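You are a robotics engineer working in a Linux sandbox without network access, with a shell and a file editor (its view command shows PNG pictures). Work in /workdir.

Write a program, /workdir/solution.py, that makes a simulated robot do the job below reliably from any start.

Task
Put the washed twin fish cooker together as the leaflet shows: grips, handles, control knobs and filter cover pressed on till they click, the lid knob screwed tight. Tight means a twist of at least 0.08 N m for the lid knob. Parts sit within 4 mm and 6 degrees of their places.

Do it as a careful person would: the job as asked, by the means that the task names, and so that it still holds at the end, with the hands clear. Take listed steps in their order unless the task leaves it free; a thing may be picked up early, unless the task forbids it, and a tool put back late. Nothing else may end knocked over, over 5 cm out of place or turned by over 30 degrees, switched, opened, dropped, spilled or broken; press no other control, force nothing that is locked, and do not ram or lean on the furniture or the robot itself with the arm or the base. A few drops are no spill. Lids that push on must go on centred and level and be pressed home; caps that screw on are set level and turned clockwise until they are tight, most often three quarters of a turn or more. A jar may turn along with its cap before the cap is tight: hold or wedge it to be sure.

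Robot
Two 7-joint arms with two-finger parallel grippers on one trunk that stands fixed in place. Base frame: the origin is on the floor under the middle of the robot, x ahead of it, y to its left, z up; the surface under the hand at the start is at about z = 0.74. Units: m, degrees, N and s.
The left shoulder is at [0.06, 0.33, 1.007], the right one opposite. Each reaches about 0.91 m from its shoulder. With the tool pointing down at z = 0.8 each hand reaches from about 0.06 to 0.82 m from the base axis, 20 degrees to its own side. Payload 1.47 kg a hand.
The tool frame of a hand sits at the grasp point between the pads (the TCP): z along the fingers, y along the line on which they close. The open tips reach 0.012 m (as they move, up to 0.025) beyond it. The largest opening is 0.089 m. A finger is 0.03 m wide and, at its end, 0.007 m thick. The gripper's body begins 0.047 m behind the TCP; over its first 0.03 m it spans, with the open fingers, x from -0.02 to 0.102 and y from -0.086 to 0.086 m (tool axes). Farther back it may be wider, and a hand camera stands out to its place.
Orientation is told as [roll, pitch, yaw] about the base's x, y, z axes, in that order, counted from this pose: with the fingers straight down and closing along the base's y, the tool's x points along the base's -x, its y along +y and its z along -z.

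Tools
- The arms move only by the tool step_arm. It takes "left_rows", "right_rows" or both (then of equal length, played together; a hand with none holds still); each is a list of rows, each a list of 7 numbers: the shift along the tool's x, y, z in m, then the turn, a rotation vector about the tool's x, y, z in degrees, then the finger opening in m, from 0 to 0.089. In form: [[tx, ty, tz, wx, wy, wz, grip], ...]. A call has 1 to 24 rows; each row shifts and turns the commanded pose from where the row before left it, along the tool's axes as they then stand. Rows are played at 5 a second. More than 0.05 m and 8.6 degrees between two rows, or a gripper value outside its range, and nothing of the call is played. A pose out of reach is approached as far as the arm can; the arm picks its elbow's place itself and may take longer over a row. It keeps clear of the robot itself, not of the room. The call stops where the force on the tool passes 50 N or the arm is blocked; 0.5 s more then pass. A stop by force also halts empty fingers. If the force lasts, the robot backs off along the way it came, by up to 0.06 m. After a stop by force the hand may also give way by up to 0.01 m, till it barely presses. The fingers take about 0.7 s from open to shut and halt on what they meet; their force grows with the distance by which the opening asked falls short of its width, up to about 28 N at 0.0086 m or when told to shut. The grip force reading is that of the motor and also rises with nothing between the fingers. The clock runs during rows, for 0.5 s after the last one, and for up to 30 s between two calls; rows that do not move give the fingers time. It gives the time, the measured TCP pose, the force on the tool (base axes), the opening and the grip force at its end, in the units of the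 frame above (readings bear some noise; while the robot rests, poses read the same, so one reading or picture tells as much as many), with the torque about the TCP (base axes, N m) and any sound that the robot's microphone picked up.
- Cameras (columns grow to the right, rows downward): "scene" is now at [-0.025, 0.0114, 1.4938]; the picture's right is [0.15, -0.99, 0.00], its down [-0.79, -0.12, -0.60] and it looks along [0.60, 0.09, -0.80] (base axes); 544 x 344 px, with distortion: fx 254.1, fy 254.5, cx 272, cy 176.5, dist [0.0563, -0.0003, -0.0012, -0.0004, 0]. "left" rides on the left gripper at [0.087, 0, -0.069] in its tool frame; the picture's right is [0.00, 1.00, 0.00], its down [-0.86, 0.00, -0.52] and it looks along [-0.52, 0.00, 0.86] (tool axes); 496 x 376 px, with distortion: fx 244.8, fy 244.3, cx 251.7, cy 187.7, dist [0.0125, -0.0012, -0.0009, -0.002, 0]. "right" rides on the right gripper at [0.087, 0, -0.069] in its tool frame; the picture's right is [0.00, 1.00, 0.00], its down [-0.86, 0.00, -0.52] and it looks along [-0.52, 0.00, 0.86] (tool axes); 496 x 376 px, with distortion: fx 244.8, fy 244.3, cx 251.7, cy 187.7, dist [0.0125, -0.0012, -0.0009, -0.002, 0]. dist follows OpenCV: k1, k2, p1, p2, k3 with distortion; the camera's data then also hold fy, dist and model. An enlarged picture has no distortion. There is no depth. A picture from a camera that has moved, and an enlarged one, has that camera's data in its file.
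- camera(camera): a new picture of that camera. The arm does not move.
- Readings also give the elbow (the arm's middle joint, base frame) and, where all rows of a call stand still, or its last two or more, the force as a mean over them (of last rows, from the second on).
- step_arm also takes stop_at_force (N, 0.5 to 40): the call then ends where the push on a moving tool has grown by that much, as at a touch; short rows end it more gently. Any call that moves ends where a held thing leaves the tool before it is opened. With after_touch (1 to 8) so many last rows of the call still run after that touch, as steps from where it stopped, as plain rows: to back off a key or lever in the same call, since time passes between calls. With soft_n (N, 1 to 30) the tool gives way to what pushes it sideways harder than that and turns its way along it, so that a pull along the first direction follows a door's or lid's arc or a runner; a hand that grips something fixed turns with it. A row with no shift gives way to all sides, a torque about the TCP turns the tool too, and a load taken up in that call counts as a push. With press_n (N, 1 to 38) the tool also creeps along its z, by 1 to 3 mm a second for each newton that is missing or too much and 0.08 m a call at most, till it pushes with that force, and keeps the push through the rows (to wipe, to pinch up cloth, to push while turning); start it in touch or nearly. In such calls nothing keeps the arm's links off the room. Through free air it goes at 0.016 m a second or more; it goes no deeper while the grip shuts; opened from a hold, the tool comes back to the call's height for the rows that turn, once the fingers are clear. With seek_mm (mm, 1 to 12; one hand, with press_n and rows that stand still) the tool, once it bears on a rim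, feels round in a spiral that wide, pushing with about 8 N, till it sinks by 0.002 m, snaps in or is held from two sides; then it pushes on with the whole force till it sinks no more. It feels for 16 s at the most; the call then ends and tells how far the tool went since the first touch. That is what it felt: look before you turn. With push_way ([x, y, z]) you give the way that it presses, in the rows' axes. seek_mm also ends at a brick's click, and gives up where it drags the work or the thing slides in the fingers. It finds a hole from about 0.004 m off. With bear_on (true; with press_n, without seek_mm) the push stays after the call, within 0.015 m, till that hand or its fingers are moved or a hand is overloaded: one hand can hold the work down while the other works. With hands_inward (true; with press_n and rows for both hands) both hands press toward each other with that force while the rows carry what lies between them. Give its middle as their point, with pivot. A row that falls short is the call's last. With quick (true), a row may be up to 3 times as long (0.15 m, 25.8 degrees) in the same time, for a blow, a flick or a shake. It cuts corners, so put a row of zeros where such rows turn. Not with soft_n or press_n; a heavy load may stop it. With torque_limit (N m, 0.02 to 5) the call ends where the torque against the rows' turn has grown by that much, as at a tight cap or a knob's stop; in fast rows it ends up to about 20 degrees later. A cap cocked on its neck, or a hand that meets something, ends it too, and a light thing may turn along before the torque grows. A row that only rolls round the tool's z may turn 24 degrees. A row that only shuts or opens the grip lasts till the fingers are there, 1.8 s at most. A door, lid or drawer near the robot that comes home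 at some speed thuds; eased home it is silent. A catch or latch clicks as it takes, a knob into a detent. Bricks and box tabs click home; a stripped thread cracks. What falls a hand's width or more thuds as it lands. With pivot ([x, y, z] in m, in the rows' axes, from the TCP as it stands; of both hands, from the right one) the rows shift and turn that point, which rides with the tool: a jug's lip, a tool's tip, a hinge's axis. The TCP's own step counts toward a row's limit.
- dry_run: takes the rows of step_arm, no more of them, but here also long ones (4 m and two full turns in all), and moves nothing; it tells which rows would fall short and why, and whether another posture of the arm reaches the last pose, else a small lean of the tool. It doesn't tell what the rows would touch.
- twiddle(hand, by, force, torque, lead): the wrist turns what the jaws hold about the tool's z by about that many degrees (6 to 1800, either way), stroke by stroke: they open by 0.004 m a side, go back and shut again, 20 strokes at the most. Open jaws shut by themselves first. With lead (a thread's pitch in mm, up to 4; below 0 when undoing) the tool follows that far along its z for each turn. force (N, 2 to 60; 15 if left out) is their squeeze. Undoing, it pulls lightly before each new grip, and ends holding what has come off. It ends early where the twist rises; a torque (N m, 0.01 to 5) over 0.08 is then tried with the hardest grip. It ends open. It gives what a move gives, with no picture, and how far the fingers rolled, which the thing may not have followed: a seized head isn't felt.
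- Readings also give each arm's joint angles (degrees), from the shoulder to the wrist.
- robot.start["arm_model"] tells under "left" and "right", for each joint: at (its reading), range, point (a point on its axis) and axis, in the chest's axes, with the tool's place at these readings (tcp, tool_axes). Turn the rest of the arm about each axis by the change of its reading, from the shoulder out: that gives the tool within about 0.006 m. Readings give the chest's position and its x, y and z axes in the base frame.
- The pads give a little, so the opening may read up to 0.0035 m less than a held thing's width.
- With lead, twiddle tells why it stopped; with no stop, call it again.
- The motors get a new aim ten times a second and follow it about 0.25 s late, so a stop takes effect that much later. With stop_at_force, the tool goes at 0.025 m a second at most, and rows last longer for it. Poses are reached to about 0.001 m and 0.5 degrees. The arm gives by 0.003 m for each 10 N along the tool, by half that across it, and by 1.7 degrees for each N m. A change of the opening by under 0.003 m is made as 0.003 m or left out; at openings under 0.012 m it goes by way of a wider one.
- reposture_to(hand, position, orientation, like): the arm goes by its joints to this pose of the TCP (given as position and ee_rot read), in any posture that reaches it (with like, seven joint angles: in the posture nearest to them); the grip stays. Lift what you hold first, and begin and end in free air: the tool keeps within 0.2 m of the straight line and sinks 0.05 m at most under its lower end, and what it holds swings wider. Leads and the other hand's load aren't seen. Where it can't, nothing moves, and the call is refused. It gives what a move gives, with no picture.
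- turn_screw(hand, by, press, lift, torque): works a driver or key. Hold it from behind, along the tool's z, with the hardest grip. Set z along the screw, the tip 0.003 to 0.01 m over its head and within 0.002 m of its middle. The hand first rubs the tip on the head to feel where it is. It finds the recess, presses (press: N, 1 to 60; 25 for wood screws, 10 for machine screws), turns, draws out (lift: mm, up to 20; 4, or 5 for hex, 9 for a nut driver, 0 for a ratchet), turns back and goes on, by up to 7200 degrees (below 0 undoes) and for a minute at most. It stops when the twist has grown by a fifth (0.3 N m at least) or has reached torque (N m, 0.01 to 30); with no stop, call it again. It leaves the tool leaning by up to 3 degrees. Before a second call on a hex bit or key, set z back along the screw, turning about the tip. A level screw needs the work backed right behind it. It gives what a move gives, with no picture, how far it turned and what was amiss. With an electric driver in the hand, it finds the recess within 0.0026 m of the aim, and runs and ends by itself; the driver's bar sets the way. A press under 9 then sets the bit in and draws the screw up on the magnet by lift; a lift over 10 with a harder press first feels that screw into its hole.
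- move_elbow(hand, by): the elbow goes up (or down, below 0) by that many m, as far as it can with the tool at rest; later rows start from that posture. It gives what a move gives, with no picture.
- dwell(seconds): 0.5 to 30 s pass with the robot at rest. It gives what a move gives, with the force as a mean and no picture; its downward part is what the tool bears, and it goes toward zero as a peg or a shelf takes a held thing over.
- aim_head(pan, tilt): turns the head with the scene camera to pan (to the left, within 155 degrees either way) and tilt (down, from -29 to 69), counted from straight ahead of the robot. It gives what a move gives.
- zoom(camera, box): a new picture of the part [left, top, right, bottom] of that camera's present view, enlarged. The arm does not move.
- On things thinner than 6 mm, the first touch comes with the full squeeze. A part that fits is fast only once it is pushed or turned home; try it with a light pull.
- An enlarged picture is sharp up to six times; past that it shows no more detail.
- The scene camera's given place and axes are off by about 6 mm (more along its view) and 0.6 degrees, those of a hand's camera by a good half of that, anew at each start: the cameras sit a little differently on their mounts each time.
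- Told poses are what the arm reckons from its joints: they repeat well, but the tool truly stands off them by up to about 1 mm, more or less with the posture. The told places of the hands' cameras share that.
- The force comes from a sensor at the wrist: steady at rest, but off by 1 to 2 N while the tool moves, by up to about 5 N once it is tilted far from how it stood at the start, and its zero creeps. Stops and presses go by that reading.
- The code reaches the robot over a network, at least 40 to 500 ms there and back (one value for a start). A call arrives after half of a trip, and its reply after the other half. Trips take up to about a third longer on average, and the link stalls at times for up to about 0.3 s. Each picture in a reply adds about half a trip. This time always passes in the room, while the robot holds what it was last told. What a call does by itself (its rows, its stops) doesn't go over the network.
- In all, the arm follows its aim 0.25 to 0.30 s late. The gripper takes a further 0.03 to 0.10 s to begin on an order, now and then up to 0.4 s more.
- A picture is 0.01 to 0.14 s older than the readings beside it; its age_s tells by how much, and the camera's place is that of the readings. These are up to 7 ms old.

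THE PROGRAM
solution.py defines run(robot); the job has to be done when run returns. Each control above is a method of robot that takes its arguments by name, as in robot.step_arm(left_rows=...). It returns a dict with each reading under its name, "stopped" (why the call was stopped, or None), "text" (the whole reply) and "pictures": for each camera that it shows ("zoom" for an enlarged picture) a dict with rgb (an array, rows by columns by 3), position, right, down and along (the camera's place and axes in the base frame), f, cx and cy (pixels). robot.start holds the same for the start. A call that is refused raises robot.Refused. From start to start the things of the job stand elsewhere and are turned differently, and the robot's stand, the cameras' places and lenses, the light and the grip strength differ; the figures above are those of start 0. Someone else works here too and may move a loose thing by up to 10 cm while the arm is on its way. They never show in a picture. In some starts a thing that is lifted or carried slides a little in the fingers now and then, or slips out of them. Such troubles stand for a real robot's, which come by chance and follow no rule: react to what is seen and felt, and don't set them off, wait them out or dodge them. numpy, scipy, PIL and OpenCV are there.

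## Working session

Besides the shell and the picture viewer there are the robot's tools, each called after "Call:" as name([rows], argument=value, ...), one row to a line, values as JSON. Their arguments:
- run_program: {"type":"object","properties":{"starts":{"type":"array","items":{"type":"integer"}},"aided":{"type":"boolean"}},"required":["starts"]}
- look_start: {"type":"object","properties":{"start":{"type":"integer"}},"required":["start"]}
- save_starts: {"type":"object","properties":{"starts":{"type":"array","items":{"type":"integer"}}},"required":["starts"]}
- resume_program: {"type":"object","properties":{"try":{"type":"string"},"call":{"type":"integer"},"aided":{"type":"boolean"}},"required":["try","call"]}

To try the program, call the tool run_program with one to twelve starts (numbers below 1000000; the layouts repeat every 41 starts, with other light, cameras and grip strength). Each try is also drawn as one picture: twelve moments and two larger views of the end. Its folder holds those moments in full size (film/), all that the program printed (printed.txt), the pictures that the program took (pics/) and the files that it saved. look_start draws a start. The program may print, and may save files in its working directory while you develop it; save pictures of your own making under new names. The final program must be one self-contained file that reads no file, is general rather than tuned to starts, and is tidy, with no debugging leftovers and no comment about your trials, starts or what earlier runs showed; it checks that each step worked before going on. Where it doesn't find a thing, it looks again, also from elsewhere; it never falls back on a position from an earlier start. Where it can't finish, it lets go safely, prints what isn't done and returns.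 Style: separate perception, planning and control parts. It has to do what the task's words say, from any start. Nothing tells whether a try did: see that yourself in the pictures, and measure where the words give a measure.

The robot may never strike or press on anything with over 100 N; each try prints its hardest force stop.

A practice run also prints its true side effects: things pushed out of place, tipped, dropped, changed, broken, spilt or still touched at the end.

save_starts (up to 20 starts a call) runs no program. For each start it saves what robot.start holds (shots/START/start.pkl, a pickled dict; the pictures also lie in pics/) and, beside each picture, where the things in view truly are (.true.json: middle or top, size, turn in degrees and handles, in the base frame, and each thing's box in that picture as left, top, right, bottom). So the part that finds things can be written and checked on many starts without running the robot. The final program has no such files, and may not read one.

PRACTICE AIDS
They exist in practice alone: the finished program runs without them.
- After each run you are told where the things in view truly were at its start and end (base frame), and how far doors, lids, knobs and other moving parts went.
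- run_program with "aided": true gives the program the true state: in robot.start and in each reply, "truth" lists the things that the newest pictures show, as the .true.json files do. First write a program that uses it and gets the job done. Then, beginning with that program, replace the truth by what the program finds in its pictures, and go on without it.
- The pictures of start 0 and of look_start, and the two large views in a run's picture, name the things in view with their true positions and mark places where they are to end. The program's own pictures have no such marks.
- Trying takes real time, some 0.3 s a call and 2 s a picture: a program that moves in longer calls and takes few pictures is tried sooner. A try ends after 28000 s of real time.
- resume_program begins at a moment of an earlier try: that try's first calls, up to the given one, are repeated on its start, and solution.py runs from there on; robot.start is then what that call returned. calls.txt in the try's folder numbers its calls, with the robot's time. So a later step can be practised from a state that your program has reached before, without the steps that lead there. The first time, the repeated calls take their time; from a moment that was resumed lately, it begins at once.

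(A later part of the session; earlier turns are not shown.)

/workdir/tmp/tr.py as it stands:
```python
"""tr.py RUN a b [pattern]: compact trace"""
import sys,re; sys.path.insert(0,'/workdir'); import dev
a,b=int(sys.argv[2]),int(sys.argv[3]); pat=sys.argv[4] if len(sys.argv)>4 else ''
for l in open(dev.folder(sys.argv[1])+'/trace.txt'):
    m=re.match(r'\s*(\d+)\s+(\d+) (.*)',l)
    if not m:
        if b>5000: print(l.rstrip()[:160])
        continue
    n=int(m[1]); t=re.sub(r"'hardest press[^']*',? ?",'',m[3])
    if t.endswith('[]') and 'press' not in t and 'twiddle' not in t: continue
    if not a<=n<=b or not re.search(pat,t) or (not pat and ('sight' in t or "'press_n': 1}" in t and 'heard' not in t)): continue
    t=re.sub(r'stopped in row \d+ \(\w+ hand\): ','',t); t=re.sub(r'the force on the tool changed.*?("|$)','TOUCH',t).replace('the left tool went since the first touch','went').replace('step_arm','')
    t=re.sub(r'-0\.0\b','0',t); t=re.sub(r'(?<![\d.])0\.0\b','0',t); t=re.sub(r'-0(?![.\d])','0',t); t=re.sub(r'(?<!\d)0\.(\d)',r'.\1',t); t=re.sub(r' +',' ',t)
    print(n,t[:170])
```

Call:
run_program(starts=[20,21,22,23,24,25,26,27,28,29,30,31], aided=true)

```text
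start 20: the program ran to its end; ended at 1569 s after 794 calls; force stops 0; side effects: none; picture: runs/045_start20/film.png
truly, at the start (base frame, m): fish cooker housing middle [0.513, 0.259, 0.802], turned -179.0 degrees; enamel oil pot middle [0.517, 0.828, 0.798], turned -73.0 degrees; heater unit middle [0.489, 0.55, 0.817], turned -90.0 degrees; element guard middle [0.462, -0.326, 0.778], turned -60.0 degrees; small fry basket middle [0.282, -0.04, 0.795], turned 0.0 degrees; small fry basket middle [0.281, -0.26, 0.795], turned 0.0 degrees; drip cup middle [0.26, 0.736, 0.768], turned 88.0 degrees; fish cooker lid middle [0.515, -0.048, 0.763], turned -84.0 degrees; grease filter middle [0.69, -0.13, 0.752], turned 0.0 degrees; charcoal filter middle [0.69, -0.2, 0.752], turned 0.0 degrees; red heat knob middle [0.317, 0.905, 0.755], turned -147.0 degrees; white timer knob middle [0.232, 0.846, 0.754], turned -154.0 degrees; basket handle middle [0.663, -0.013, 0.757], turned 0.0 degrees; side grip middle [0.332, 0.517, 0.76], turned 176.0 degrees; basket handle middle [0.717, -0.013, 0.757], turned 0.0 degrees; side grip middle [0.282, 0.419, 0.752], turned 101.0 degrees
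truly, at the end (base frame, m): fish cooker housing middle [0.513, 0.259, 0.802], turned -179.0 degrees; enamel oil pot middle [0.518, 0.286, 0.818], turned 179.0 degrees; heater unit middle [0.519, 0.24, 0.841], turned -180.0 degrees; element guard middle [0.519, 0.291, 0.816], turned 0.0 degrees; small fry basket middle [0.57, 0.316, 0.836], turned 180.0 degrees; small fry basket middle [0.466, 0.314, 0.836], turned -179.0 degrees; drip cup middle [0.378, 0.215, 0.824], turned 0.0 degrees; fish cooker lid middle [0.519, 0.286, 0.876], turned -180.0 degrees; red heat knob middle [0.558, 0.154, 0.909], turned -175.0 degrees; white timer knob middle [0.482, 0.153, 0.909], turned -179.0 degrees; basket handle middle [0.571, 0.43, 0.881], turned -180.0 degrees; side grip middle [0.658, 0.308, 0.842], turned -179.0 degrees; basket handle middle [0.465, 0.428, 0.881], turned -180.0 degrees; side grip middle [0.378, 0.305, 0.842], turned -179.0 degrees; filter cover middle [0.519, 0.264, 0.889], turned -180.0 degrees; lid knob middle [0.519, 0.328, 0.886], turned -147.0 degrees
real 2791s []

start 21: the program ran to its end; ended at 2055 s after 1026 calls; force stops 0; side effects: none; picture: runs/045_start21/film.png
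truly, at the start (base frame, m): fish cooker housing middle [0.59, 0.21, 0.802], turned -10.0 degrees; enamel oil pot middle [0.602, 0.793, 0.798], turned 20.0 degrees; heater unit middle [0.539, 0.5, 0.817], turned -90.0 degrees; element guard middle [0.511, -0.326, 0.778], turned 0.0 degrees; small fry basket middle [0.339, -0.098, 0.795], turned 0.0 degrees; small fry basket middle [0.339, -0.318, 0.795], turned 0.0 degrees; drip cup middle [0.309, 0.591, 0.768], turned -81.0 degrees; fish cooker lid middle [0.536, -0.105, 0.763], turned 0.0 degrees; grease filter middle [0.776, -0.232, 0.752], turned 108.0 degrees; charcoal filter middle [0.679, -0.243, 0.752], turned 175.0 degrees; red heat knob middle [0.358, 0.856, 0.754], turned -169.0 degrees; white timer knob middle [0.281, 0.854, 0.753], turned -81.0 degrees; basket handle middle [0.713, -0.063, 0.757], turned 0.0 degrees; side grip middle [0.34, 0.404, 0.76], turned 81.0 degrees; basket handle middle [0.767, -0.063, 0.757], turned 0.0 degrees; side grip middle [0.326, 0.495, 0.76], turned 142.0 degrees
truly, at the end (base frame, m): fish cooker housing middle [0.59, 0.21, 0.802], turned -10.0 degrees; enamel oil pot middle [0.579, 0.185, 0.818], turned -10.0 degrees; heater unit middle [0.587, 0.228, 0.841], turned -10.0 degrees; element guard middle [0.58, 0.179, 0.816], turned -9.0 degrees; small fry basket middle [0.523, 0.164, 0.836], turned -10.0 degrees; small fry basket middle [0.626, 0.148, 0.836], turned -8.0 degrees; fish cooker lid middle [0.579, 0.184, 0.876], turned -10.0 degrees; grease filter middle [0.583, 0.207, 0.876], turned 169.0 degrees; charcoal filter middle [0.561, -0.024, 0.752], turned -73.0 degrees; red heat knob middle [0.564, 0.321, 0.909], turned -9.0 degrees; white timer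 knob middle [0.639, 0.308, 0.909], turned -10.0 degrees; basket handle middle [0.503, 0.052, 0.881], turned -10.0 degrees; side grip middle [0.438, 0.188, 0.842], turned -10.0 degrees; basket handle middle [0.609, 0.035, 0.881], turned -9.0 degrees; side grip middle [0.714, 0.141, 0.842], turned -10.0 degrees; filter cover middle [0.749, -0.344, 0.754], turned 57.0 degrees
Stopped: no hand can take the charcoal filter where it lies. Not mounted: charcoal filter, lid knob, filter cover
real 3555s ['5:the left hand was stopped in row 14 (left hand): t', '14:the left hand was stopped in row 7 (left hand): th', '14:no hand can take the charcoal filter where it lies', '14:no hand can take the charcoal filter where it lies', '14:no hand can take the charcoal filter where it lies', '14:no hand can take the charcoal filter where it lies', '14:no hand can take the charcoal filter where it lies', '14:no hand can take the charcoal filter where it lies']

start 22: the program ran to its end; ended at 2005 s after 1008 calls; force stops 0; side effects: none; picture: runs/045_start22/film.png
truly, at the start (base frame, m): fish cooker housing middle [0.631, 0.259, 0.802], turned -84.0 degrees; enamel oil pot middle [0.528, 0.877, 0.798], turned 106.0 degrees; heater unit middle [0.537, 0.572, 0.817], turned -89.0 degrees; element guard middle [0.553, -0.338, 0.778], turned -58.0 degrees; small fry basket middle [0.339, -0.048, 0.795], turned 0.0 degrees; small fry basket middle [0.339, -0.268, 0.795], turned 0.0 degrees; drip cup middle [0.267, 0.726, 0.765], turned 67.0 degrees; fish cooker lid middle [0.547, -0.058, 0.763], turned -169.0 degrees; grease filter middle [0.743, -0.149, 0.752], turned 0.0 degrees; charcoal filter middle [0.743, -0.219, 0.752], turned 0.0 degrees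; red heat knob middle [0.334, 0.91, 0.756], turned 135.0 degrees; white timer knob middle [0.302, 0.827, 0.756], turned -66.0 degrees; basket handle middle [0.716, -0.032, 0.757], turned 0.0 degrees; side grip middle [0.38, 0.373, 0.752], turned -175.0 degrees; basket handle middle [0.77, -0.032, 0.757], turned 0.0 degrees; side grip middle [0.337, 0.606, 0.76], turned 56.0 degrees
truly, at the end (base frame, m): fish cooker housing middle [0.63, 0.259, 0.802], turned -84.0 degrees; enamel oil pot middle [0.604, 0.261, 0.818], turned 96.0 degrees; heater unit middle [0.647, 0.267, 0.841], turned -84.0 degrees; element guard middle [0.599, 0.262, 0.816], turned -84.0 degrees; small fry basket middle [0.569, 0.311, 0.836], turned -84.0 degrees; small fry basket middle [0.579, 0.207, 0.836], turned -84.0 degrees; drip cup middle [0.686, 0.129, 0.824], turned -84.0 degrees; fish cooker lid middle [0.604, 0.262, 0.876], turned -84.0 degrees; red heat knob middle [0.73, 0.313, 0.909], turned -84.0 degrees; white timer knob middle [0.738, 0.238, 0.909], turned -83.0 degrees; basket handle middle [0.456, 0.3, 0.881], turned -84.0 degrees; side grip middle [0.568, 0.399, 0.842], turned 96.0 degrees; basket handle middle [0.466, 0.195, 0.881], turned -84.0 degrees; side grip middle [0.597, 0.121, 0.842], turned -85.0 degrees; filter cover middle [0.626, 0.264, 0.889], turned 96.0 degrees; lid knob middle [0.562, 0.257, 0.886], turned -140.0 degrees
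real 3352s ['2:the left hand was stopped in row 6 (left hand): th', '6:the fingers missed the white knob', '13:the right hand was stopped in row 2 (right hand): ', '13:the right hand was stopped in row 8 (right hand): ', '13:the left hand was stopped in row 6 (left hand): th']

start 23: the program ran to its end; ended at 1438 s after 769 calls; force stops 0; side effects: none; picture: runs/045_start23/film.png
truly, at the start (base frame, m): fish cooker housing middle [0.641, 0.204, 0.802], turned -93.0 degrees; enamel oil pot middle [0.56, 0.804, 0.798], turned 178.0 degrees; heater unit middle [0.551, 0.509, 0.817], turned -91.0 degrees; element guard middle [0.585, -0.411, 0.778], turned 179.0 degrees; small fry basket middle [0.354, 0.076, 0.787], turned 90.0 degrees; small fry basket middle [0.352, -0.32, 0.795], turned 89.0 degrees; drip cup middle [0.31, 0.675, 0.768], turned -109.0 degrees; fish cooker lid middle [0.536, -0.105, 0.763], turned 0.0 degrees; grease filter middle [0.74, -0.18, 0.752], turned 0.0 degrees; charcoal filter middle [0.772, -0.24, 0.752], turned 11.0 degrees; red heat knob middle [0.373, 0.79, 0.756], turned 162.0 degrees; white timer knob middle [0.295, 0.799, 0.756], turned -7.0 degrees; basket handle middle [0.697, -0.058, 0.757], turned -10.0 degrees; side grip middle [0.334, 0.481, 0.76], turned 74.0 degrees; basket handle middle [0.767, -0.063, 0.757], turned 0.0 degrees; side grip middle [0.333, 0.327, 0.752], turned 40.0 degrees
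truly, at the end (base frame, m): fish cooker housing middle [0.637, 0.203, 0.802], turned -92.0 degrees; enamel oil pot middle [0.611, 0.21, 0.818], turned 87.0 degrees; heater unit middle [0.655, 0.211, 0.841], turned -93.0 degrees; element guard middle [0.606, 0.21, 0.816], turned 87.0 degrees; small fry basket middle [0.584, 0.264, 0.836], turned -92.0 degrees; small fry basket middle [0.579, 0.159, 0.836], turned -93.0 degrees; drip cup middle [0.674, 0.067, 0.824], turned 87.0 degrees; fish cooker lid middle [0.61, 0.211, 0.876], turned -93.0 degrees; red heat knob middle [0.744, 0.244, 0.909], turned -93.0 degrees; white timer knob middle [0.739, 0.168, 0.909], turned -93.0 degrees; basket handle middle [0.47, 0.268, 0.881], turned -92.0 degrees; side grip middle [0.584, 0.071, 0.842], turned -92.0 degrees; basket handle middle [0.465, 0.164, 0.881], turned -93.0 degrees; side grip middle [0.596, 0.351, 0.842], turned 88.0 degrees; filter cover middle [0.632, 0.209, 0.889], turned 87.0 degrees; lid knob middle [0.568, 0.213, 0.886], turned 111.0 degrees
real 2659s ['0:the left hand was stopped in row 10 (left hand): t']

start 24: the program ran to its end; ended at 1564 s after 875 calls; force stops 0; side effects: none; picture: runs/045_start24/film.png
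truly, at the start (base frame, m): fish cooker housing middle [0.554, 0.185, 0.802], turned -90.0 degrees; enamel oil pot middle [0.549, 0.786, 0.798], turned -91.0 degrees; heater unit middle [0.468, 0.531, 0.817], turned -93.0 degrees; element guard middle [0.443, -0.387, 0.778], turned 79.0 degrees; small fry basket middle [0.278, -0.099, 0.795], turned 0.0 degrees; small fry basket middle [0.278, -0.319, 0.795], turned 0.0 degrees; drip cup middle [0.217, 0.648, 0.764], turned -18.0 degrees; fish cooker lid middle [0.475, -0.106, 0.763], turned 0.0 degrees; grease filter middle [0.739, -0.244, 0.752], turned -96.0 degrees; charcoal filter middle [0.672, -0.265, 0.752], turned 66.0 degrees; white timer knob middle [0.324, 0.783, 0.756], turned -177.0 degrees; basket handle middle [0.665, -0.081, 0.757], turned 0.0 degrees; side grip middle [0.343, 0.337, 0.752], turned -30.0 degrees; basket handle middle [0.719, -0.081, 0.757], turned 0.0 degrees; side grip middle [0.263, 0.322, 0.752], turned -26.0 degrees; filter cover middle [0.69, -0.346, 0.754], turned 0.0 degrees
truly, at the end (base frame, m): fish cooker housing middle [0.554, 0.185, 0.802], turned -90.0 degrees; enamel oil pot middle [0.525, 0.191, 0.818], turned -90.0 degrees; heater unit middle [0.573, 0.191, 0.841], turned -90.0 degrees; element guard middle [0.511, 0.193, 0.816], turned -89.0 degrees; small fry basket middle [0.498, 0.243, 0.836], turned -89.0 degrees; small fry basket middle [0.498, 0.137, 0.836], turned -90.0 degrees; drip cup middle [0.597, 0.051, 0.824], turned 90.0 degrees; fish cooker lid middle [0.527, 0.191, 0.876], turned -90.0 degrees; red heat knob middle [0.66, 0.229, 0.909], turned -90.0 degrees; white timer knob middle [0.66, 0.153, 0.909], turned -89.0 degrees; basket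 handle middle [0.384, 0.242, 0.881], turned -89.0 degrees; side grip middle [0.507, 0.051, 0.842], turned 90.0 degrees; basket handle middle [0.384, 0.137, 0.881], turned -90.0 degrees; side grip middle [0.506, 0.331, 0.842], turned 90.0 degrees; filter cover middle [0.549, 0.191, 0.889], turned 90.0 degrees; lid knob middle [0.485, 0.191, 0.886], turned -59.0 degrees
real 2989s []

start 25: the program ran to its end; ended at 1791 s after 1035 calls; force stops 0; side effects: none; picture: runs/045_start25/film.png
truly, at the start (base frame, m): fish cooker housing middle [0.588, 0.23, 0.802], turned -176.0 degrees; enamel oil pot middle [0.58, 0.818, 0.798], turned -86.0 degrees; heater unit middle [0.538, 0.55, 0.817], turned -90.0 degrees; element guard middle [0.53, -0.352, 0.778], turned -98.0 degrees; small fry basket middle [0.329, -0.044, 0.795], turned 1.0 degrees; small fry basket middle [0.332, -0.264, 0.795], turned 1.0 degrees; drip cup middle [0.296, 0.707, 0.768], turned -29.0 degrees; fish cooker lid middle [0.526, -0.048, 0.763], turned 1.0 degrees; grease filter middle [0.734, -0.136, 0.752], turned 1.0 degrees; charcoal filter middle [0.736, -0.206, 0.752], turned 1.0 degrees; red heat knob middle [0.366, 0.745, 0.756], turned -69.0 degrees; white timer knob middle [0.29, 0.911, 0.753], turned 20.0 degrees; basket handle middle [0.696, -0.009, 0.757], turned -175.0 degrees; side grip middle [0.335, 0.555, 0.76], turned -28.0 degrees; basket handle middle [0.758, -0.018, 0.757], turned 1.0 degrees; side grip middle [0.358, 0.38, 0.752], turned -96.0 degrees
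truly, at the end (base frame, m): fish cooker housing middle [0.59, 0.239, 0.802], turned -179.0 degrees; enamel oil pot middle [0.594, 0.266, 0.818], turned -179.0 degrees; heater unit middle [0.597, 0.221, 0.841], turned -179.0 degrees; element guard middle [0.595, 0.272, 0.816], turned 1.0 degrees; small fry basket middle [0.647, 0.296, 0.836], turned -178.0 degrees; small fry basket middle [0.541, 0.294, 0.836], turned -179.0 degrees; drip cup middle [0.457, 0.191, 0.824], turned 1.0 degrees; fish cooker lid middle [0.595, 0.267, 0.876], turned -179.0 degrees; red heat knob middle [0.636, 0.135, 0.909], turned -179.0 degrees; white timer knob middle [0.56, 0.134, 0.909], turned 180.0 degrees; basket handle middle [0.644, 0.41, 0.881], turned -178.0 degrees; side grip middle [0.454, 0.282, 0.842], turned -179.0 degrees; basket handle middle [0.539, 0.407, 0.881], turned -179.0 degrees; filter cover middle [0.596, 0.245, 0.889], turned -179.0 degrees; lid knob middle [0.594, 0.309, 0.886], turned 95.0 degrees; long white board middle [0.475, 0.675, 0.775], turned -90.0 degrees
real 3483s ['8:the left hand was stopped in row 2 (left hand): th', '13:the left hand was stopped in row 18 (left hand): t', '13:the grease filter has slipped', '14:no hand can take the charcoal filter where it lies', '14:no hand can take the charcoal filter where it lies']

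start 26: the program ran to its end; ended at 1476 s after 830 calls; force stops 0; side effects: none; picture: runs/045_start26/film.png
truly, at the start (base frame, m): fish cooker housing middle [0.604, 0.277, 0.802], turned -179.0 degrees; enamel oil pot middle [0.54, 0.813, 0.798], turned 38.0 degrees; heater unit middle [0.489, 0.547, 0.817], turned -90.0 degrees; element guard middle [0.419, -0.327, 0.778], turned 95.0 degrees; small fry basket middle [0.27, 0.027, 0.795], turned 173.0 degrees; small fry basket middle [0.274, -0.283, 0.795], turned 0.0 degrees; drip cup middle [0.317, 0.714, 0.768], turned -155.0 degrees; fish cooker lid middle [0.471, -0.07, 0.763], turned 0.0 degrees; grease filter middle [0.719, -0.224, 0.752], turned -131.0 degrees; charcoal filter middle [0.754, -0.396, 0.75], turned 135.0 degrees; red heat knob middle [0.33, 0.937, 0.748], turned -11.0 degrees; white timer knob middle [0.248, 0.909, 0.753], turned 111.0 degrees; basket handle middle [0.647, -0.037, 0.757], turned 2.0 degrees; side grip middle [0.329, 0.595, 0.76], turned -26.0 degrees; basket handle middle [0.701, -0.035, 0.757], turned 2.0 degrees; side grip middle [0.29, 0.438, 0.758], turned -120.0 degrees
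truly, at the end (base frame, m): fish cooker housing middle [0.603, 0.278, 0.802], turned 180.0 degrees; enamel oil pot middle [0.609, 0.306, 0.818], turned -1.0 degrees; heater unit middle [0.608, 0.261, 0.841], turned 180.0 degrees; element guard middle [0.609, 0.31, 0.816], turned -180.0 degrees; small fry basket middle [0.662, 0.334, 0.836], turned -180.0 degrees; small fry basket middle [0.556, 0.334, 0.836], turned -180.0 degrees; drip cup middle [0.469, 0.235, 0.824], turned -180.0 degrees; fish cooker lid middle [0.61, 0.306, 0.876], turned -180.0 degrees; red heat knob middle [0.646, 0.174, 0.909], turned 180.0 degrees; white timer knob middle [0.57, 0.174, 0.909], turned -179.0 degrees; basket handle middle [0.662, 0.448, 0.881], turned 180.0 degrees; side grip middle [0.469, 0.325, 0.842], turned 0.0 degrees; basket handle middle [0.556, 0.448, 0.881], turned -180.0 degrees; filter cover middle [0.61, 0.284, 0.889], turned -180.0 degrees; lid knob middle [0.61, 0.348, 0.886], turned 95.0 degrees; long white board middle [0.425, 0.672, 0.775], turned -90.0 degrees
real 2892s []

start 27: the program ran to its end; ended at 1624 s after 787 calls; force stops 0; side effects: none; picture: runs/045_start27/film.png
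truly, at the start (base frame, m): fish cooker housing middle [0.583, 0.19, 0.802], turned -91.0 degrees; enamel oil pot middle [0.595, 0.782, 0.798], turned -66.0 degrees; heater unit middle [0.538, 0.5, 0.817], turned -90.0 degrees; element guard middle [0.554, -0.402, 0.778], turned 172.0 degrees; small fry basket middle [0.316, -0.138, 0.795], turned 3.0 degrees; small fry basket middle [0.33, -0.332, 0.795], turned 1.0 degrees; drip cup middle [0.327, 0.604, 0.768], turned 152.0 degrees; fish cooker lid middle [0.525, -0.117, 0.763], turned 1.0 degrees; grease filter middle [0.778, -0.18, 0.752], turned 156.0 degrees; charcoal filter middle [0.74, -0.25, 0.752], turned 0.0 degrees; red heat knob middle [0.387, 0.862, 0.753], turned 69.0 degrees; white timer knob middle [0.303, 0.746, 0.756], turned -124.0 degrees; basket handle middle [0.713, -0.063, 0.757], turned 0.0 degrees; side grip middle [0.305, 0.528, 0.76], turned -126.0 degrees; basket handle middle [0.759, -0.018, 0.757], turned -5.0 degrees; side grip middle [0.312, 0.401, 0.76], turned 33.0 degrees
truly, at the end (base frame, m): fish cooker housing middle [0.583, 0.19, 0.802], turned -91.0 degrees; enamel oil pot middle [0.557, 0.196, 0.818], turned -91.0 degrees; heater unit middle [0.602, 0.195, 0.841], turned -91.0 degrees; element guard middle [0.553, 0.196, 0.816], turned 88.0 degrees; small fry basket middle [0.529, 0.25, 0.836], turned -91.0 degrees; small fry basket middle [0.526, 0.144, 0.836], turned -91.0 degrees; drip cup middle [0.623, 0.052, 0.824], turned -91.0 degrees; fish cooker lid middle [0.556, 0.195, 0.876], turned -92.0 degrees; red heat knob middle [0.69, 0.231, 0.909], turned -91.0 degrees; white timer knob middle [0.688, 0.155, 0.909], turned -91.0 degrees; basket handle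 middle [0.415, 0.252, 0.881], turned -91.0 degrees; side grip middle [0.533, 0.056, 0.842], turned 89.0 degrees; basket handle middle [0.412, 0.146, 0.881], turned -91.0 degrees; side grip middle [0.54, 0.336, 0.842], turned 88.0 degrees; filter cover middle [0.578, 0.195, 0.889], turned 88.0 degrees; lid knob middle [0.514, 0.197, 0.886], turned -131.0 degrees
real 2885s []

start 28: the program ran to its end; ended at 1592 s after 860 calls; force stops 0; side effects: none; picture: runs/045_start28/film.png
truly, at the start (base frame, m): fish cooker housing middle [0.555, 0.219, 0.802], turned 4.0 degrees; enamel oil pot middle [0.527, 0.775, 0.798], turned 64.0 degrees; heater unit middle [0.488, 0.5, 0.817], turned -90.0 degrees; element guard middle [0.501, -0.405, 0.778], turned -154.0 degrees; small fry basket middle [0.279, -0.114, 0.795], turned 0.0 degrees; small fry basket middle [0.278, -0.334, 0.795], turned 0.0 degrees; drip cup middle [0.269, 0.622, 0.768], turned 136.0 degrees; fish cooker lid middle [0.46, -0.129, 0.763], turned 87.0 degrees; grease filter middle [0.69, -0.18, 0.752], turned 0.0 degrees; charcoal filter middle [0.69, -0.25, 0.752], turned 0.0 degrees; red heat knob middle [0.323, 0.726, 0.756], turned 61.0 degrees; white timer knob middle [0.258, 0.694, 0.756], turned -24.0 degrees; basket handle middle [0.663, -0.063, 0.757], turned 0.0 degrees; side grip middle [0.321, 0.559, 0.76], turned 104.0 degrees; basket handle middle [0.717, -0.063, 0.757], turned 0.0 degrees; side grip middle [0.249, 0.449, 0.76], turned -33.0 degrees
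truly, at the end (base frame, m): fish cooker housing middle [0.555, 0.219, 0.802], turned 4.0 degrees; enamel oil pot middle [0.551, 0.192, 0.818], turned 3.0 degrees; heater unit middle [0.548, 0.236, 0.841], turned 5.0 degrees; element guard middle [0.554, 0.186, 0.816], turned -176.0 degrees; small fry basket middle [0.5, 0.159, 0.836], turned 5.0 degrees; small fry basket middle [0.606, 0.167, 0.836], turned 5.0 degrees; fish cooker lid middle [0.551, 0.191, 0.876], turned 4.0 degrees; red heat knob middle [0.503, 0.32, 0.909], turned 4.0 degrees; white timer knob middle [0.579, 0.326, 0.909], turned 5.0 degrees; basket handle middle [0.51, 0.046, 0.881], turned 4.0 degrees; side grip middle [0.693, 0.182, 0.842], turned 4.0 degrees; basket handle middle [0.616, 0.053, 0.881], turned 5.0 degrees; side grip middle [0.413, 0.162, 0.842], turned -176.0 degrees; filter cover middle [0.549, 0.213, 0.889], turned 4.0 degrees; lid knob middle [0.554, 0.15, 0.886], turned 74.0 degrees; long white board middle [0.425, 0.625, 0.775], turned -90.0 degrees
real 2886s ['0:the left hand was stopped in row 5 (left hand): th', '0:the fingers missed the drip cup']

start 29: the program ran to its end; ended at 1796 s after 874 calls; force stops 0; side effects: none; picture: runs/045_start29/film.png
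truly, at the start (base frame, m): fish cooker housing middle [0.526, 0.239, 0.802], turned -9.0 degrees; enamel oil pot middle [0.548, 0.852, 0.798], turned 35.0 degrees; heater unit middle [0.506, 0.565, 0.817], turned -87.0 degrees; element guard middle [0.447, -0.307, 0.778], turned 38.0 degrees; small fry basket middle [0.289, -0.048, 0.795], turned 0.0 degrees; small fry basket middle [0.259, -0.23, 0.795], turned -2.0 degrees; drip cup middle [0.242, 0.645, 0.766], turned -20.0 degrees; fish cooker lid middle [0.486, -0.055, 0.763], turned 0.0 degrees; grease filter middle [0.686, -0.128, 0.752], turned -1.0 degrees; charcoal filter middle [0.747, -0.377, 0.75], turned 78.0 degrees; red heat knob middle [0.262, 0.864, 0.756], turned -10.0 degrees; white timer knob middle [0.323, 0.758, 0.756], turned -166.0 degrees; basket handle middle [0.661, -0.011, 0.757], turned -1.0 degrees; side grip middle [0.342, 0.46, 0.76], turned 106.0 degrees; basket handle middle [0.715, -0.011, 0.757], turned -1.0 degrees; side grip middle [0.362, 0.598, 0.76], turned -178.0 degrees
truly, at the end (base frame, m): fish cooker housing middle [0.526, 0.239, 0.802], turned -9.0 degrees; enamel oil pot middle [0.516, 0.213, 0.818], turned -9.0 degrees; heater unit middle [0.523, 0.259, 0.841], turned -9.0 degrees; small fry basket middle [0.46, 0.193, 0.836], turned -9.0 degrees; small fry basket middle [0.563, 0.177, 0.836], turned -8.0 degrees; drip cup middle [0.666, 0.261, 0.824], turned 171.0 degrees; fish cooker lid middle [0.516, 0.214, 0.876], turned -9.0 degrees; grease filter middle [0.519, 0.236, 0.876], turned -10.0 degrees; charcoal filter middle [0.519, 0.236, 0.885], turned 171.0 degrees; red heat knob middle [0.498, 0.35, 0.909], turned -8.0 degrees; white timer knob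 middle [0.573, 0.339, 0.909], turned -9.0 degrees; basket handle middle [0.443, 0.08, 0.881], turned -9.0 degrees; side grip middle [0.375, 0.215, 0.842], turned -9.0 degrees; basket handle middle [0.547, 0.064, 0.881], turned -9.0 degrees; side grip middle [0.651, 0.172, 0.842], turned 171.0 degrees; filter cover middle [0.519, 0.236, 0.889], turned 171.0 degrees
real 3231s ['3:the left hand was stopped in row 9 (left hand): th']

start 30: the program ran to its end; ended at 1406 s after 604 calls; force stops 1, the hardest at 72 N; side effects: none; picture: runs/045_start30/film.png
truly, at the start (base frame, m): fish cooker housing middle [0.582, 0.188, 0.802], turned -90.0 degrees; enamel oil pot middle [0.569, 0.808, 0.798], turned 172.0 degrees; heater unit middle [0.548, 0.503, 0.817], turned -91.0 degrees; element guard middle [0.477, -0.334, 0.778], turned -89.0 degrees; small fry basket middle [0.33, 0.022, 0.793], turned -173.0 degrees; small fry basket middle [0.308, -0.262, 0.795], turned -10.0 degrees; drip cup middle [0.426, 0.63, 0.768], turned 101.0 degrees; fish cooker lid middle [0.524, -0.115, 0.763], turned 0.0 degrees; grease filter middle [0.728, -0.19, 0.752], turned 0.0 degrees; charcoal filter middle [0.728, -0.26, 0.752], turned 0.0 degrees; red heat knob middle [0.379, 0.769, 0.756], turned -71.0 degrees; white timer knob middle [0.299, 0.774, 0.754], turned -30.0 degrees; basket handle middle [0.702, -0.073, 0.757], turned 0.0 degrees; side grip middle [0.317, 0.52, 0.76], turned -76.0 degrees; basket handle middle [0.756, -0.073, 0.757], turned 0.0 degrees; side grip middle [0.371, 0.332, 0.752], turned 169.0 degrees
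truly, at the end (base frame, m): fish cooker housing middle [0.579, 0.19, 0.802], turned -90.0 degrees; enamel oil pot middle [0.552, 0.196, 0.818], turned -89.0 degrees; heater unit middle [0.542, 0.51, 0.859], turned -92.0 degrees; element guard middle [0.477, -0.334, 0.778], turned -89.0 degrees; small fry basket middle [0.33, 0.022, 0.793], turned -173.0 degrees; small fry basket middle [0.308, -0.262, 0.795], turned -10.0 degrees; drip cup middle [0.622, 0.054, 0.824], turned -90.0 degrees; fish cooker lid middle [0.524, -0.115, 0.763], turned 0.0 degrees; grease filter middle [0.728, -0.19, 0.752], turned 0.0 degrees; charcoal filter middle [0.728, -0.26, 0.752], turned 0.0 degrees; red heat knob middle [0.379, 0.769, 0.756], turned -71.0 degrees; white timer knob middle [0.299, 0.774, 0.754], turned -30.0 degrees; basket handle middle [0.702, -0.073, 0.757], turned 0.0 degrees; side grip middle [0.533, 0.336, 0.842], turned 90.0 degrees; basket handle middle [0.756, -0.073, 0.757], turned 0.0 degrees; side grip middle [0.532, 0.056, 0.842], turned -90.0 degrees
                                                      ^^^^^^^^^^^^^^^^^^^^^^^^^
KeyError: 'dev cap'

real 3901s ['3:the left hand was stopped in row 18 (left hand): t', "4:the heater can't be found", "4:the heater can't be found", '4:the left hand was stopped in row 5 (left hand): th', "4:the heater can't be found", "4:the heater can't be found"]

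start 31: the program ran to its end; ended at 1585 s after 873 calls; force stops 0; side effects: none; picture: runs/045_start31/film.png
truly, at the start (base frame, m): fish cooker housing middle [0.556, 0.262, 0.802], turned -85.0 degrees; enamel oil pot middle [0.478, 0.876, 0.798], turned -93.0 degrees; heater unit middle [0.488, 0.55, 0.817], turned -90.0 degrees; element guard middle [0.533, -0.294, 0.778], turned -90.0 degrees; small fry basket middle [0.289, -0.048, 0.795], turned 0.0 degrees; small fry basket middle [0.289, -0.268, 0.795], turned 0.0 degrees; drip cup middle [0.362, 0.679, 0.768], turned 128.0 degrees; fish cooker lid middle [0.471, -0.05, 0.763], turned -89.0 degrees; grease filter middle [0.724, -0.124, 0.752], turned 172.0 degrees; charcoal filter middle [0.658, -0.134, 0.752], turned 88.0 degrees; red heat knob middle [0.319, 0.747, 0.756], turned -111.0 degrees; white timer knob middle [0.287, 0.896, 0.756], turned -120.0 degrees; basket handle middle [0.663, -0.013, 0.757], turned 0.0 degrees; side grip middle [0.259, 0.564, 0.76], turned 175.0 degrees; basket handle middle [0.717, -0.013, 0.757], turned 0.0 degrees; side grip middle [0.274, 0.406, 0.752], turned 68.0 degrees
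truly, at the end (base frame, m): fish cooker housing middle [0.555, 0.262, 0.802], turned -85.0 degrees; enamel oil pot middle [0.529, 0.264, 0.818], turned -86.0 degrees; heater unit middle [0.572, 0.268, 0.841], turned -85.0 degrees; element guard middle [0.524, 0.265, 0.816], turned -85.0 degrees; small fry basket middle [0.495, 0.315, 0.836], turned -85.0 degrees; small fry basket middle [0.503, 0.21, 0.836], turned -85.0 degrees; drip cup middle [0.609, 0.129, 0.824], turned -85.0 degrees; fish cooker lid middle [0.527, 0.266, 0.876], turned -85.0 degrees; red heat knob middle [0.656, 0.313, 0.909], turned -85.0 degrees; white timer knob middle [0.662, 0.237, 0.909], turned -85.0 degrees; basket handle middle [0.381, 0.306, 0.881], turned -85.0 degrees; side grip middle [0.52, 0.124, 0.842], turned -85.0 degrees; basket handle middle [0.389, 0.2, 0.881], turned -85.0 degrees; side grip middle [0.496, 0.403, 0.842], turned 95.0 degrees; filter cover middle [0.549, 0.267, 0.889], turned 94.0 degrees; lid knob middle [0.485, 0.262, 0.886], turned -48.0 degrees
real 3063s ['8:the left hand was stopped in row 5 (left hand): th', '13:the right hand was stopped in row 2 (right hand): ', '13:the grease filter has slipped']
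```

```bash
cd /workdir && python tmp/hs.py 045 | cut -c1-260; for s in 24 21 20 28; do echo == $s; python tmp/tr.py 045_start$s 0 5000 "gauge (basket|guard)|scan|LIFT|SHIFT|STEP 1[2-7]" | tail -32 | cut -c1-150; done 2>/dev/null | head -60
```

```text
20 n=17 true cover 366.8mm red 4d | 
21 n=14 true b1 2.7mm b2 2d | 5@214:DROP 14@790:DROP 14@824:no hand can take the charcoal filter where it lies
22 n=17 true cup 1.9mm gr2 1d | 2@125:DROP 6@290:the fingers missed the white knob 13@663:DROP 13@716:DROP 13@785:DROP
23 n=17 true whi 2.8mm char 2d | 0@56:DROP 4@233:H4/1
24 n=17 true guard 11.9mm guard 1d | 
25 n=17 true cover 365.0mm b1 1d | 3@158:H8/-2 8@334:DROP 13@577:DROP 13@581:the grease filter has slipped 14@713:no hand can take the charcoal filter where it lies
26 n=17 true cover 404.6mm pot 1d | 
27 n=17 true cup 2.5mm char 2d | 
28 n=17 true cover 356.0mm cover 34d | 0@57:DROP 0@146:the fingers missed the drip cup
29 n=17 true cover 366.5mm cover 9d | 3@186:DROP
30 n=4 true cup 1.4mm pot 1d | 3@181:DROP 3@256:H3/-0 4@386:the heater can't be found 4@451:the left hand was stopped in row 5 (left hand): the force on 4@506:the heater can't be found if len(D.setbacks)>int(OPTS.get('cap',9)) or time.time()-D.t0>int(OPTS.get(
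31 n=17 true whi 2.9mm cover 1d | 8@328:DROP 13@587:DROP 13@591:the grease filter has slipped
== 24
599  gauge basket .69 (-.1 .1 0)[0 0 0]ERR(0 1 0)y0t0/0 due (.1 -1.1 0)[0 0 0]
599  gauge basket .72 (-.1 .2 0)[0 0 0]ERR(0 0 0)y0t0/0 due (.6 .8 0)[0 0 -.1]
599 STEP 15 lid knob real 2099s
688  gauge basket .66 (-3.9 .7 0)[0 0 -1.2]ERR(1 0 0)y0t0/0 due (-.6 -5.0 0)[0 0 -1.2]
688  gauge basket .58 (.4 1.0 0)[0 0 -1.8]ERR(11 0 0)y0t0/0 due (-.4 1.2 0)[0 0 -1.8]
688  SHIFT basket by handle (-5.0 3.3 0)[0 0 -1.3]
706  gauge basket .67 (-.4 0 -.3)[-.1 .1 .2]ERR(0 1 0)y0t0/0 due (-.4 -.3 0)[0 0 .6]
706  gauge basket .60 (-.3 -.1 0)[0 0 -.1]ERR(11 0 0)y0t0/0 due (-.3 1.0 0)[0 0 -1.9]
706  SHIFT basket by handle (1.0 4.8 0)[0 0 -1.7]
722  gauge basket .67 (-.3 0 0)[0 0 0]ERR(0 1 0)y0t0/0 due (-.4 -.5 0)[0 0 .6]
722  gauge basket .56 (.7 0 -.5)[-.1 .2 0]ERR(11 0 0)y0t0/0 due (.1 .8 0)[0 0 -.1]
722  SHIFT basket by handle (-6.8 .1 0)[0 0 .1]
738  gauge basket .67 (.1 -.2 0)[0 0 0]ERR(0 1 0)y0t0/0 due (-.2 -.5 0)[0 0 .6]
738  gauge basket .76 (-3.2 -.9 .1)[0 0 -.1]ERR(8 0 0)y0t0/0 due (1.3 4.2 0)[0 0 -.2]
738  SHIFT basket by handle (-3.5 -.7 0)[0 0 0]
755  gauge basket .65 (-.1 .1 0)[0 0 0]ERR(0 1 0)y0t0/0 due (-.3 -.5 0)[0 0 .6]
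755  gauge basket .76 (-.6 -.2 -.4)[-.1 .2 0]ERR(8 1 0)y0t0/0 due (.4 7.9 0)[0 0 -.1]
755  SHIFT lid by lid (-1.5 1.1 0)[0 0 -1.1]
770  gauge basket .68 (.1 -.1 0)[0 0 -.1]ERR(0 1 0)y0t0/0 due (-.2 -.4 0)[0 0 .5]
770  gauge basket .72 (-.1 0 0)[0 0 0]ERR(8 1 0)y0t0/0 due (.4 7.8 0)[0 0 -.1]
770 STEP 16 filter cover real 2754s
821  gauge basket .68 (.1 -.3 0)[0 0 -.1]ERR(0 1 0)y0t0/0 due (.1 -.4 0)[0 0 .5]
821  gauge basket .72 (.2 0 0)[0 0 0]ERR(8 0 0)y0t0/0 due (.4 8.0 0)[0 0 -.1]
821  SHIFT basket by handle (.3 0 0)[0 0 0]
839  gauge basket .66 (0 0 0)[0 0 -.1]ERR(0 1 0)y-1t0/0 due (.1 -.4 0)[0 0 .4]
839  gauge basket .76 (0 -.2 -.1)[0 -.1 .2]ERR(8 1 0)y0t0/0 due (.4 7.4 0)[0 0 .1]
839  SHIFT basket by handle (-.4 -.5 0)[0 0 .2]
856  gauge basket .64 (0 .1 0)[0 0 0]ERR(0 1 0)y0t0/0 due (.1 -.4 0)[0 0 .4]
856  gauge basket .75 (-.2 .3 -.4)[.3 .1 -.3]ERR(8 0 0)y0t0/0 due (1.0 7.9 0)[0 0 -.2]
856  SHIFT basket by handle (.1 -.5 0)[0 0 0]
873  gauge basket .66 (-.1 0 0)[0 0 0]ERR(0 1 0)y0t0/0 due (.1 -.5 0)[0 0 .4]
873  gauge basket .76 (-.8 .2 -.6)[0 .3 0]ERR(9 0 0)y0t0/0 due (1.0 7.9 0)[0 0 -.2]
== 21
636  gauge guard .72 (-.3 .1 0)[0 0 0]ERR(-1 -1 0)y0t0/0 due (1.0 -.2 0)[0 0 .2]
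636  gauge basket .76 (.1 .3 0)[0 0 0]ERR(0 0 0)y0t0/0 due (2.0 -.2 0)[0 0 -.1]
636  gauge basket .72 (-.2 .3 -.2)[0 .3 .4]ERR(0 -1 0)y-1t0/0 due (-.5 .3 0)[0 0 .7]
636 STEP 12 lid real 2124s
643  gauge guard .63 (-.2 -.5 0)[0 0 -.2]ERR(-1 -1 0)y0t0/0 due (.9 -.7 0)[0 0 0]
643  scan 2 .62 (0 -.1 0)[0 0 0]ERR(-1 -1 0)y0t0/0 due (.9 -.9 0)[0 0 0]
681  gauge basket .74 (0 -.1 0)[0 0 .1]ERR(0 0 0)y0t0/0 due (2.0 -.3 0)[0 0 -.1]
681  gauge basket .68 (.1 -.2 0)[0 0 0]ERR(0 -1 0)y-1t0/0 due (-.4 .1 0)[0 0 .7]
681  SHIFT basket by handle (1.7 0 0)[0 0 .2]
698  gauge basket .78 (-.1 -.1 -.2)[-.1 -.1 .3]ERR(-1 -1 0)y0t0/0 due (.8 -1.0 0)[0 0 -.3]
698  gauge basket .70 (.2 0 0)[0 0 0]ERR(0 -1 0)y-1t0/0 due (-.2 .1 0)[0 0 .7]
698  SHIFT lid by lid (1.2 3.0 0)[0 0 -.1]
712  gauge basket .75 (.1 -.3 0)[0 0 0]ERR(0 -1 0)y0t0/0 due (1.0 -1.2 0)[0 0 -.3]
712  gauge basket .72 (.2 -.3 0)[0 0 0]ERR(1 -1 0)y-1t0/0 due (0 -.1 0)[0 0 .7]
712 STEP 13 grease filter real 2404s
758  gauge basket .74 (0 .3 0)[0 0 0]ERR(-1 -1 0)y0t0/0 due (.9 -.9 0)[0 0 -.4]
758  gauge basket .72 (0 .3 0)[0 0 -.1]ERR(1 -1 0)y-1t0/0 due (-.1 .2 0)[0 0 .7]
758 STEP 14 charcoal filter real 2543s
796  gauge basket .71 (0 .2 0)[0 0 0]ERR(-1 0 0)y0t0/0 due (.9 -.8 0)[0 0 -.4]
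796  gauge basket .70 (0 .1 0)[0 0 0]ERR(0 -1 0)y-1t0/0 due (-.2 .2 0)[0 0 .7]
829  gauge basket .72 (0 0 0)[0 0 0]ERR(-1 0 0)y0t0/0 due (.9 -.7 0)[0 0 -.4]
829  gauge basket .71 (-.1 .1 0)[0 0 0]ERR(0 -1 0)y-1t0/0 due (-.2 .3 0)[0 0 .7]
862  gauge basket .69 (0 -.4 0)[0 0 0]ERR(-1 -2 0)y0t0/0 due (.9 -1.1 0)[0 0 -.4]
862  gauge basket .71 (-.1 -.2 0)[0 0 .1]ERR(0 -2 0)y-1t0/0 due (-.2 0 0)[0 0 .7]
895  gauge basket .72 (.1 .3 0)[0 0 .1]ERR(0 -1 0)y0t0/0 due (1.0 -.9 0)[0 0 -.4]
895  gauge basket .72 (.1 .3 0)[0 0 .1]ERR(1 -1 0)y-1t0/0 due (-.2 .3 0)[0 0 .8]
```

```bash
cd /workdir && python tmp/tr.py 045_start30 170 620 "plan|HUNT|SETBACK|STEP|measure heater|measure pot|confirm|left the|force on|landed" | cut -c1-190 | head -50; echo; python tmp/tr.py 045_start25 690 1000 "plan|HUNT|SETBACK|STEP|confirm|measure char|left the|force on|landed" | cut -c1-170 | head -30;  echo; python tmp/tr.py 045_start21 775 865 "plan|HUNT|SETBACK|STEP|confirm|measure char|left the|force on|landed" | cut -c1-170 | head -30
```

```text
171 STEP 3 pot real 701s
171  plan left FINAL hold (0 95 98)y180t155 tilt 25 open 36/14 to (554 194 768)y90t0 .2s
176  measure pot .65 (569 807 748)y172t0 (.1 -.3 .6)[.1 0 -.1] ERR(0 -1 0)y0t0/0
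181  > (453.9 207.6 1014.0) F [-.1, .4, .4] w 0 ['the held thing left the tool; the commanded pose is now the measured one']
181 SETBACK the left hand was the held thing left the tool; the commanded pose is now the measured one
193  HUNT .16 pot .57 (304 375 745)y132t3 ERR(0 0 -1)y0t3/3 28s
207  HUNT .03 pot .40 (305 374 746)y132t3 ERR(0 0 0)y0t3/3 42s
212  plan left stage hold (0 -95 98)y0t155 tilt 23 open 36/14 to (550 725 748)y0t0 7.6s
217  measure pot .66 (303 376 747)y132t3 (-1.8 1.4 1.2)[0 -.4 .7] ERR(-2 1 1)y0t3/3
227  > (548.8 628.2 847.0) F [.3, -.6, -4.0] w 13.6 ["TOUCH]
230  plan left FINAL hold (0 -95 98)y0t155 tilt 25 open 36/14 to (554 193 768)y-90t0 .3s
234  measure pot .46 (547 725 748)y-1t0 (-3.5 .3 .4)[0 .1 -.6] ERR(0 0 0)y0t0/0
247  > (460.1 191.9 888.6) F [3.3, -.2, -5.6] w 14.5 ["TOUCH]
249  landed True (-2.1 -6.8 8.4)[-.5 .1 1.4]
256 STEP 4 heater real 1147s
256  plan left FINAL hold (0 88 122)y180t180 tilt 0 open 70/48 to (597 195 772)y-90t0 .5s
261  measure heater .09 (544 499 748)y-91t0 (-3.0 -4.0 .4)[.1 -.2 .5] ERR(-14 44 0)y-25t0/0
261  measure heater .67 (558 455 748)y-66t0 (-.2 -.2 1.0)[-.1 .1 0] ERR(-1 0 0)y0t0/0
261  plan left stage hold (0 88 120)y0t180 tilt 0 open 70/48 to (425 525 748)y-90t0 25.1s
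266  measure heater .66 (557 454 748)y-66t0 (-.4 -1.2 0)[-.3 .3 -.3] ERR(-1 -1 0)y0t0/0
277  > (512.6 524.1 865.3) F [-.2, -.3, -5.6] w 47.9 ["TOUCH]
279  plan left FINAL hold (0 88 122)y180t180 tilt 0 open 70/48 to (597 195 772)y-90t0 .4s
286  measure heater .06 (424 524 748)y-88t0 (0 -.6 .5)[0 0 1.9] ERR(5 0 -2)y1t0/37
297  HUNT .16 heater .59 (378 523 763)y-89t38 ERR(0 0 -2)y0t38/37 65s
312  HUNT .03 heater .56 (378 523 764)y-89t38 ERR(0 0 -1)y0t38/37 40s
312  plan left stage hold (0 85 127)y180t168 tilt 26 open 76/54 to (425 525 748)y-90t0 1.3s
318  confirm heater .58 (377 524 764)y-89t36 (-.9 .5 .2)[.7 -1.3 .2] ERR(-2 0 0)y0t36/37
325  > (511.9 525.7 880.0) F [-.9, -.2, -5.3] w 50.0 ["TOUCH]
327  plan left FINAL hold (0 88 122)y180t180 tilt 0 open 70/48 to (597 195 772)y-90t0 .4s
331  measure heater .04 (423 526 748)y-91t0 (-2.1 1.1 .6)[.1 .1 -1.4] ERR(-98 18 -41)y-4t0/79
342  HUNT .16 heater .00 (415 521 753)y-90t4 ERR(-121 13 -37)y0t4/90 64s
372  HUNT .6 heater .00 (415 523 754)y-89t4 ERR(-121 13 -36)y1t4/90 280s
386  HUNT .03 heater .00 (414 525 759)y-89t5 ERR(-121 14 -31)y1t5/90 62s
386 SETBACK the heater can't be found
399  HUNT .16 heater .00 (412 525 757)y-89t7 ERR(-121 13 -34)y1t7/90 87s
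429  HUNT .6 heater .04 (414 523 754)y-89t5 ERR(-122 12 -36)y1t5/90 296s
443  HUNT .03 heater .00 (413 526 759)y-88t6 ERR(-121 13 -32)y2t6/90 56s
443 SETBACK the heater can't be found
449  plan left FINAL hold (0 88 122)y180t180 tilt 6 open 70/48 to (596 195 772)y-90t0 .6s
451  > (515.8 521.8 952.1) F [-6.1, -1.0, -5.2] w 80.8 ['the force on the tool passed its limit at 72 N (the readings are from after the stop); the commanded pose is now the 
451 SETBACK the left hand was the force on the tool passed its limit at 72 N (the readings are from after the stop); the commanded pose is now the measured one
463  HUNT .16 heater .00 (412 533 760)y-89t9 ERR(-122 15 -31)y3t9/90 87s
492  HUNT .6 heater .00 (413 529 757)y-91t6 ERR(-122 16 -33)y1t6/90 269s
506  HUNT .03 heater .00 (414 535 762)y-89t9 ERR(-122 17 -29)y3t9/90 52s
506 SETBACK the heater can't be found
512  plan left FINAL hold (0 88 122)y180t180 tilt 9 open 70/48 to (597 195 772)y-90t0 .4s
517  confirm heater .04 (405 529 763)y-90t8 (-8.6 -6.3 .7)[-1.9 1.5 -.9] ERR(-129 13 -28)y2t8/90
528  HUNT .16 heater .00 (408 523 761)y-92t5 ERR(-128 11 -29)y0t5/90 58s
557  HUNT .6 heater .00 (411 529 761)y-92t6 ERR(-127 14 -30)y0t6/90 230s
567  HUNT .03 heater .00 (410 529 765)y-92t8 ERR(-127 11 -26)y0t8/90 43s

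693  HUNT .6 charcoal filter .46 (587 124 740)y3t0 ERR(-149 330 -8)y2t0/0 7s
707  HUNT .03 charcoal filter .33 (590 179 882)y1t0 ERR(-146 385 135)y0t0/0 3s
707  plan left FINAL hold (0 0 25)y-90t180 tilt 0 open 79/57 to (596 243 889)y-179t0 .2s
713  confirm charcoal filter .19 (593 182 882)y1t0 (2.7 2.5 0)[.1 -.1 .3] ERR(-143 388 135)y0t0/0
713  measure charcoal filter .19 (593 182 882)y1t0 (2.7 2.5 0)[.1 -.1 .3] ERR(-143 388 135)y0t0/0
713  measure charcoal filter .52 (491 156 748)y2t0 (.1 1.2 .3)[-.8 0 .3] ERR(-245 362 0)y1t0/0
713 SETBACK no hand can take the charcoal filter where it lies
732  HUNT .16 charcoal filter .48 (470 334 748)y92t19 ERR(-267 540 0)y-89t19/0 2s
747  HUNT .03 charcoal filter .39 (462 293 845)y91t0 ERR(-274 499 97)y-90t0/0 3s
747 SETBACK no hand can take the charcoal filter where it lies
765  HUNT .16 charcoal filter .27 (463 295 835)y92t0 ERR(-273 501 88)y-89t0/0 3s
795  HUNT .6 charcoal filter .75 (735 -208 747)y1t0 ERR(-1 -2 -1)y0t0/0 7s
810  HUNT .03 charcoal filter .96 (736 -207 748)y1t0 ERR(0 -1 0)y0t0/0 3s
810  plan right stage hold (0 0 25)y-90t180 tilt 0 open 79/57 to (500 -50 748)y0t0 .5s
820  measure charcoal filter .84 (737 -206 748)y2t0 (1.3 1.3 .3)[.4 -.1 .3] ERR(1 0 1)y1t0/0
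820  measure charcoal filter .84 (737 -206 748)y2t0 (-.1 .6 -2.1)[-.4 .7 .3] ERR(1 0 1)y1t0/0
829  > (500.3 -48.9 772.0) F [.3, 1.5, .3] w 56.9 ["TOUCH]
831  plan left FINAL hold (0 0 28)y0t180 tilt 0 open 63/41 to (596 243 889)y1t0 .4s
838  measure charcoal filter .90 (500 -50 748)y0t0 (.4 -.9 .2)[0 0 0] ERR(0 0 0)y0t0/0
838  measure charcoal filter .90 (500 -50 748)y0t0 (-.4 -.1 -.8)[.1 1.0 0] ERR(0 0 0)y0t0/0
850  > (596.3 243.8 915.5) F [-.2, .3, .3] w 40.8 ["TOUCH]
851  landed False (.5 -.8 19.1)[-.4 0 -.2]
861  > (596.6 242.7 915.3) F [-.4, -.2, 0] w 40.8 ["TOUCH]
861  landed True (-.3 .4 7.3)[0 0 .2]
870 STEP 15 lid knob real 2830s
870  plan right stage hold (1 1 38)y60t175 tilt 5 open 56/34 to (450 -100 748)y0t0 2.5s
887  > (451.8 -98.0 785.5) F [0, 1.8, .1] w 33.6 ["TOUCH]
889  plan left FINAL hold (0 0 38)y-120t180 tilt 0 open 56/34 to (595 307 872)y-179t0 .5s
908  > (594.7 306.5 920.7) F [-.3, .2, -.7] w 33.6 ["TOUCH]
909  landed False (0 .1 21.3)[-.1 0 .2]

775  > (449.9 -99.8 773.6) F [-.2, -.4, .5] w 56.8 ["TOUCH]
777  plan left FINAL hold (0 0 25)y90t180 tilt 0 open 79/57 to (583 206 889)y-10t0 .2s
784  measure charcoal filter .95 (449 -100 748)y-180t0 (-1.2 -.2 .3)[0 0 .1] ERR(-1 0 0)y0t0/0
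790  > (559.1 16.1 934.7) F [.3, -.1, -.3] w 0 ['heard: thud', 'the held thing left the tool; the commanded pose is now the measured one']
790 SETBACK the left hand was the held thing left the tool; the commanded pose is now the measured one
810  HUNT .16 charcoal filter .94 (559 -24 748)y-73t1 ERR(-2 0 1)y0t1/0 3s
824  HUNT .03 charcoal filter .94 (559 -24 748)y-73t1 ERR(-2 0 1)y0t1/0 3s
824 SETBACK no hand can take the charcoal filter where it lies
843  HUNT .16 charcoal filter .86 (559 -24 748)y-73t1 ERR(-2 0 1)y0t1/0 3s
857  HUNT .03 charcoal filter .95 (559 -24 748)y-73t1 ERR(-2 0 0)y0t1/0 2s
857 SETBACK no hand can take the charcoal filter where it lies
```

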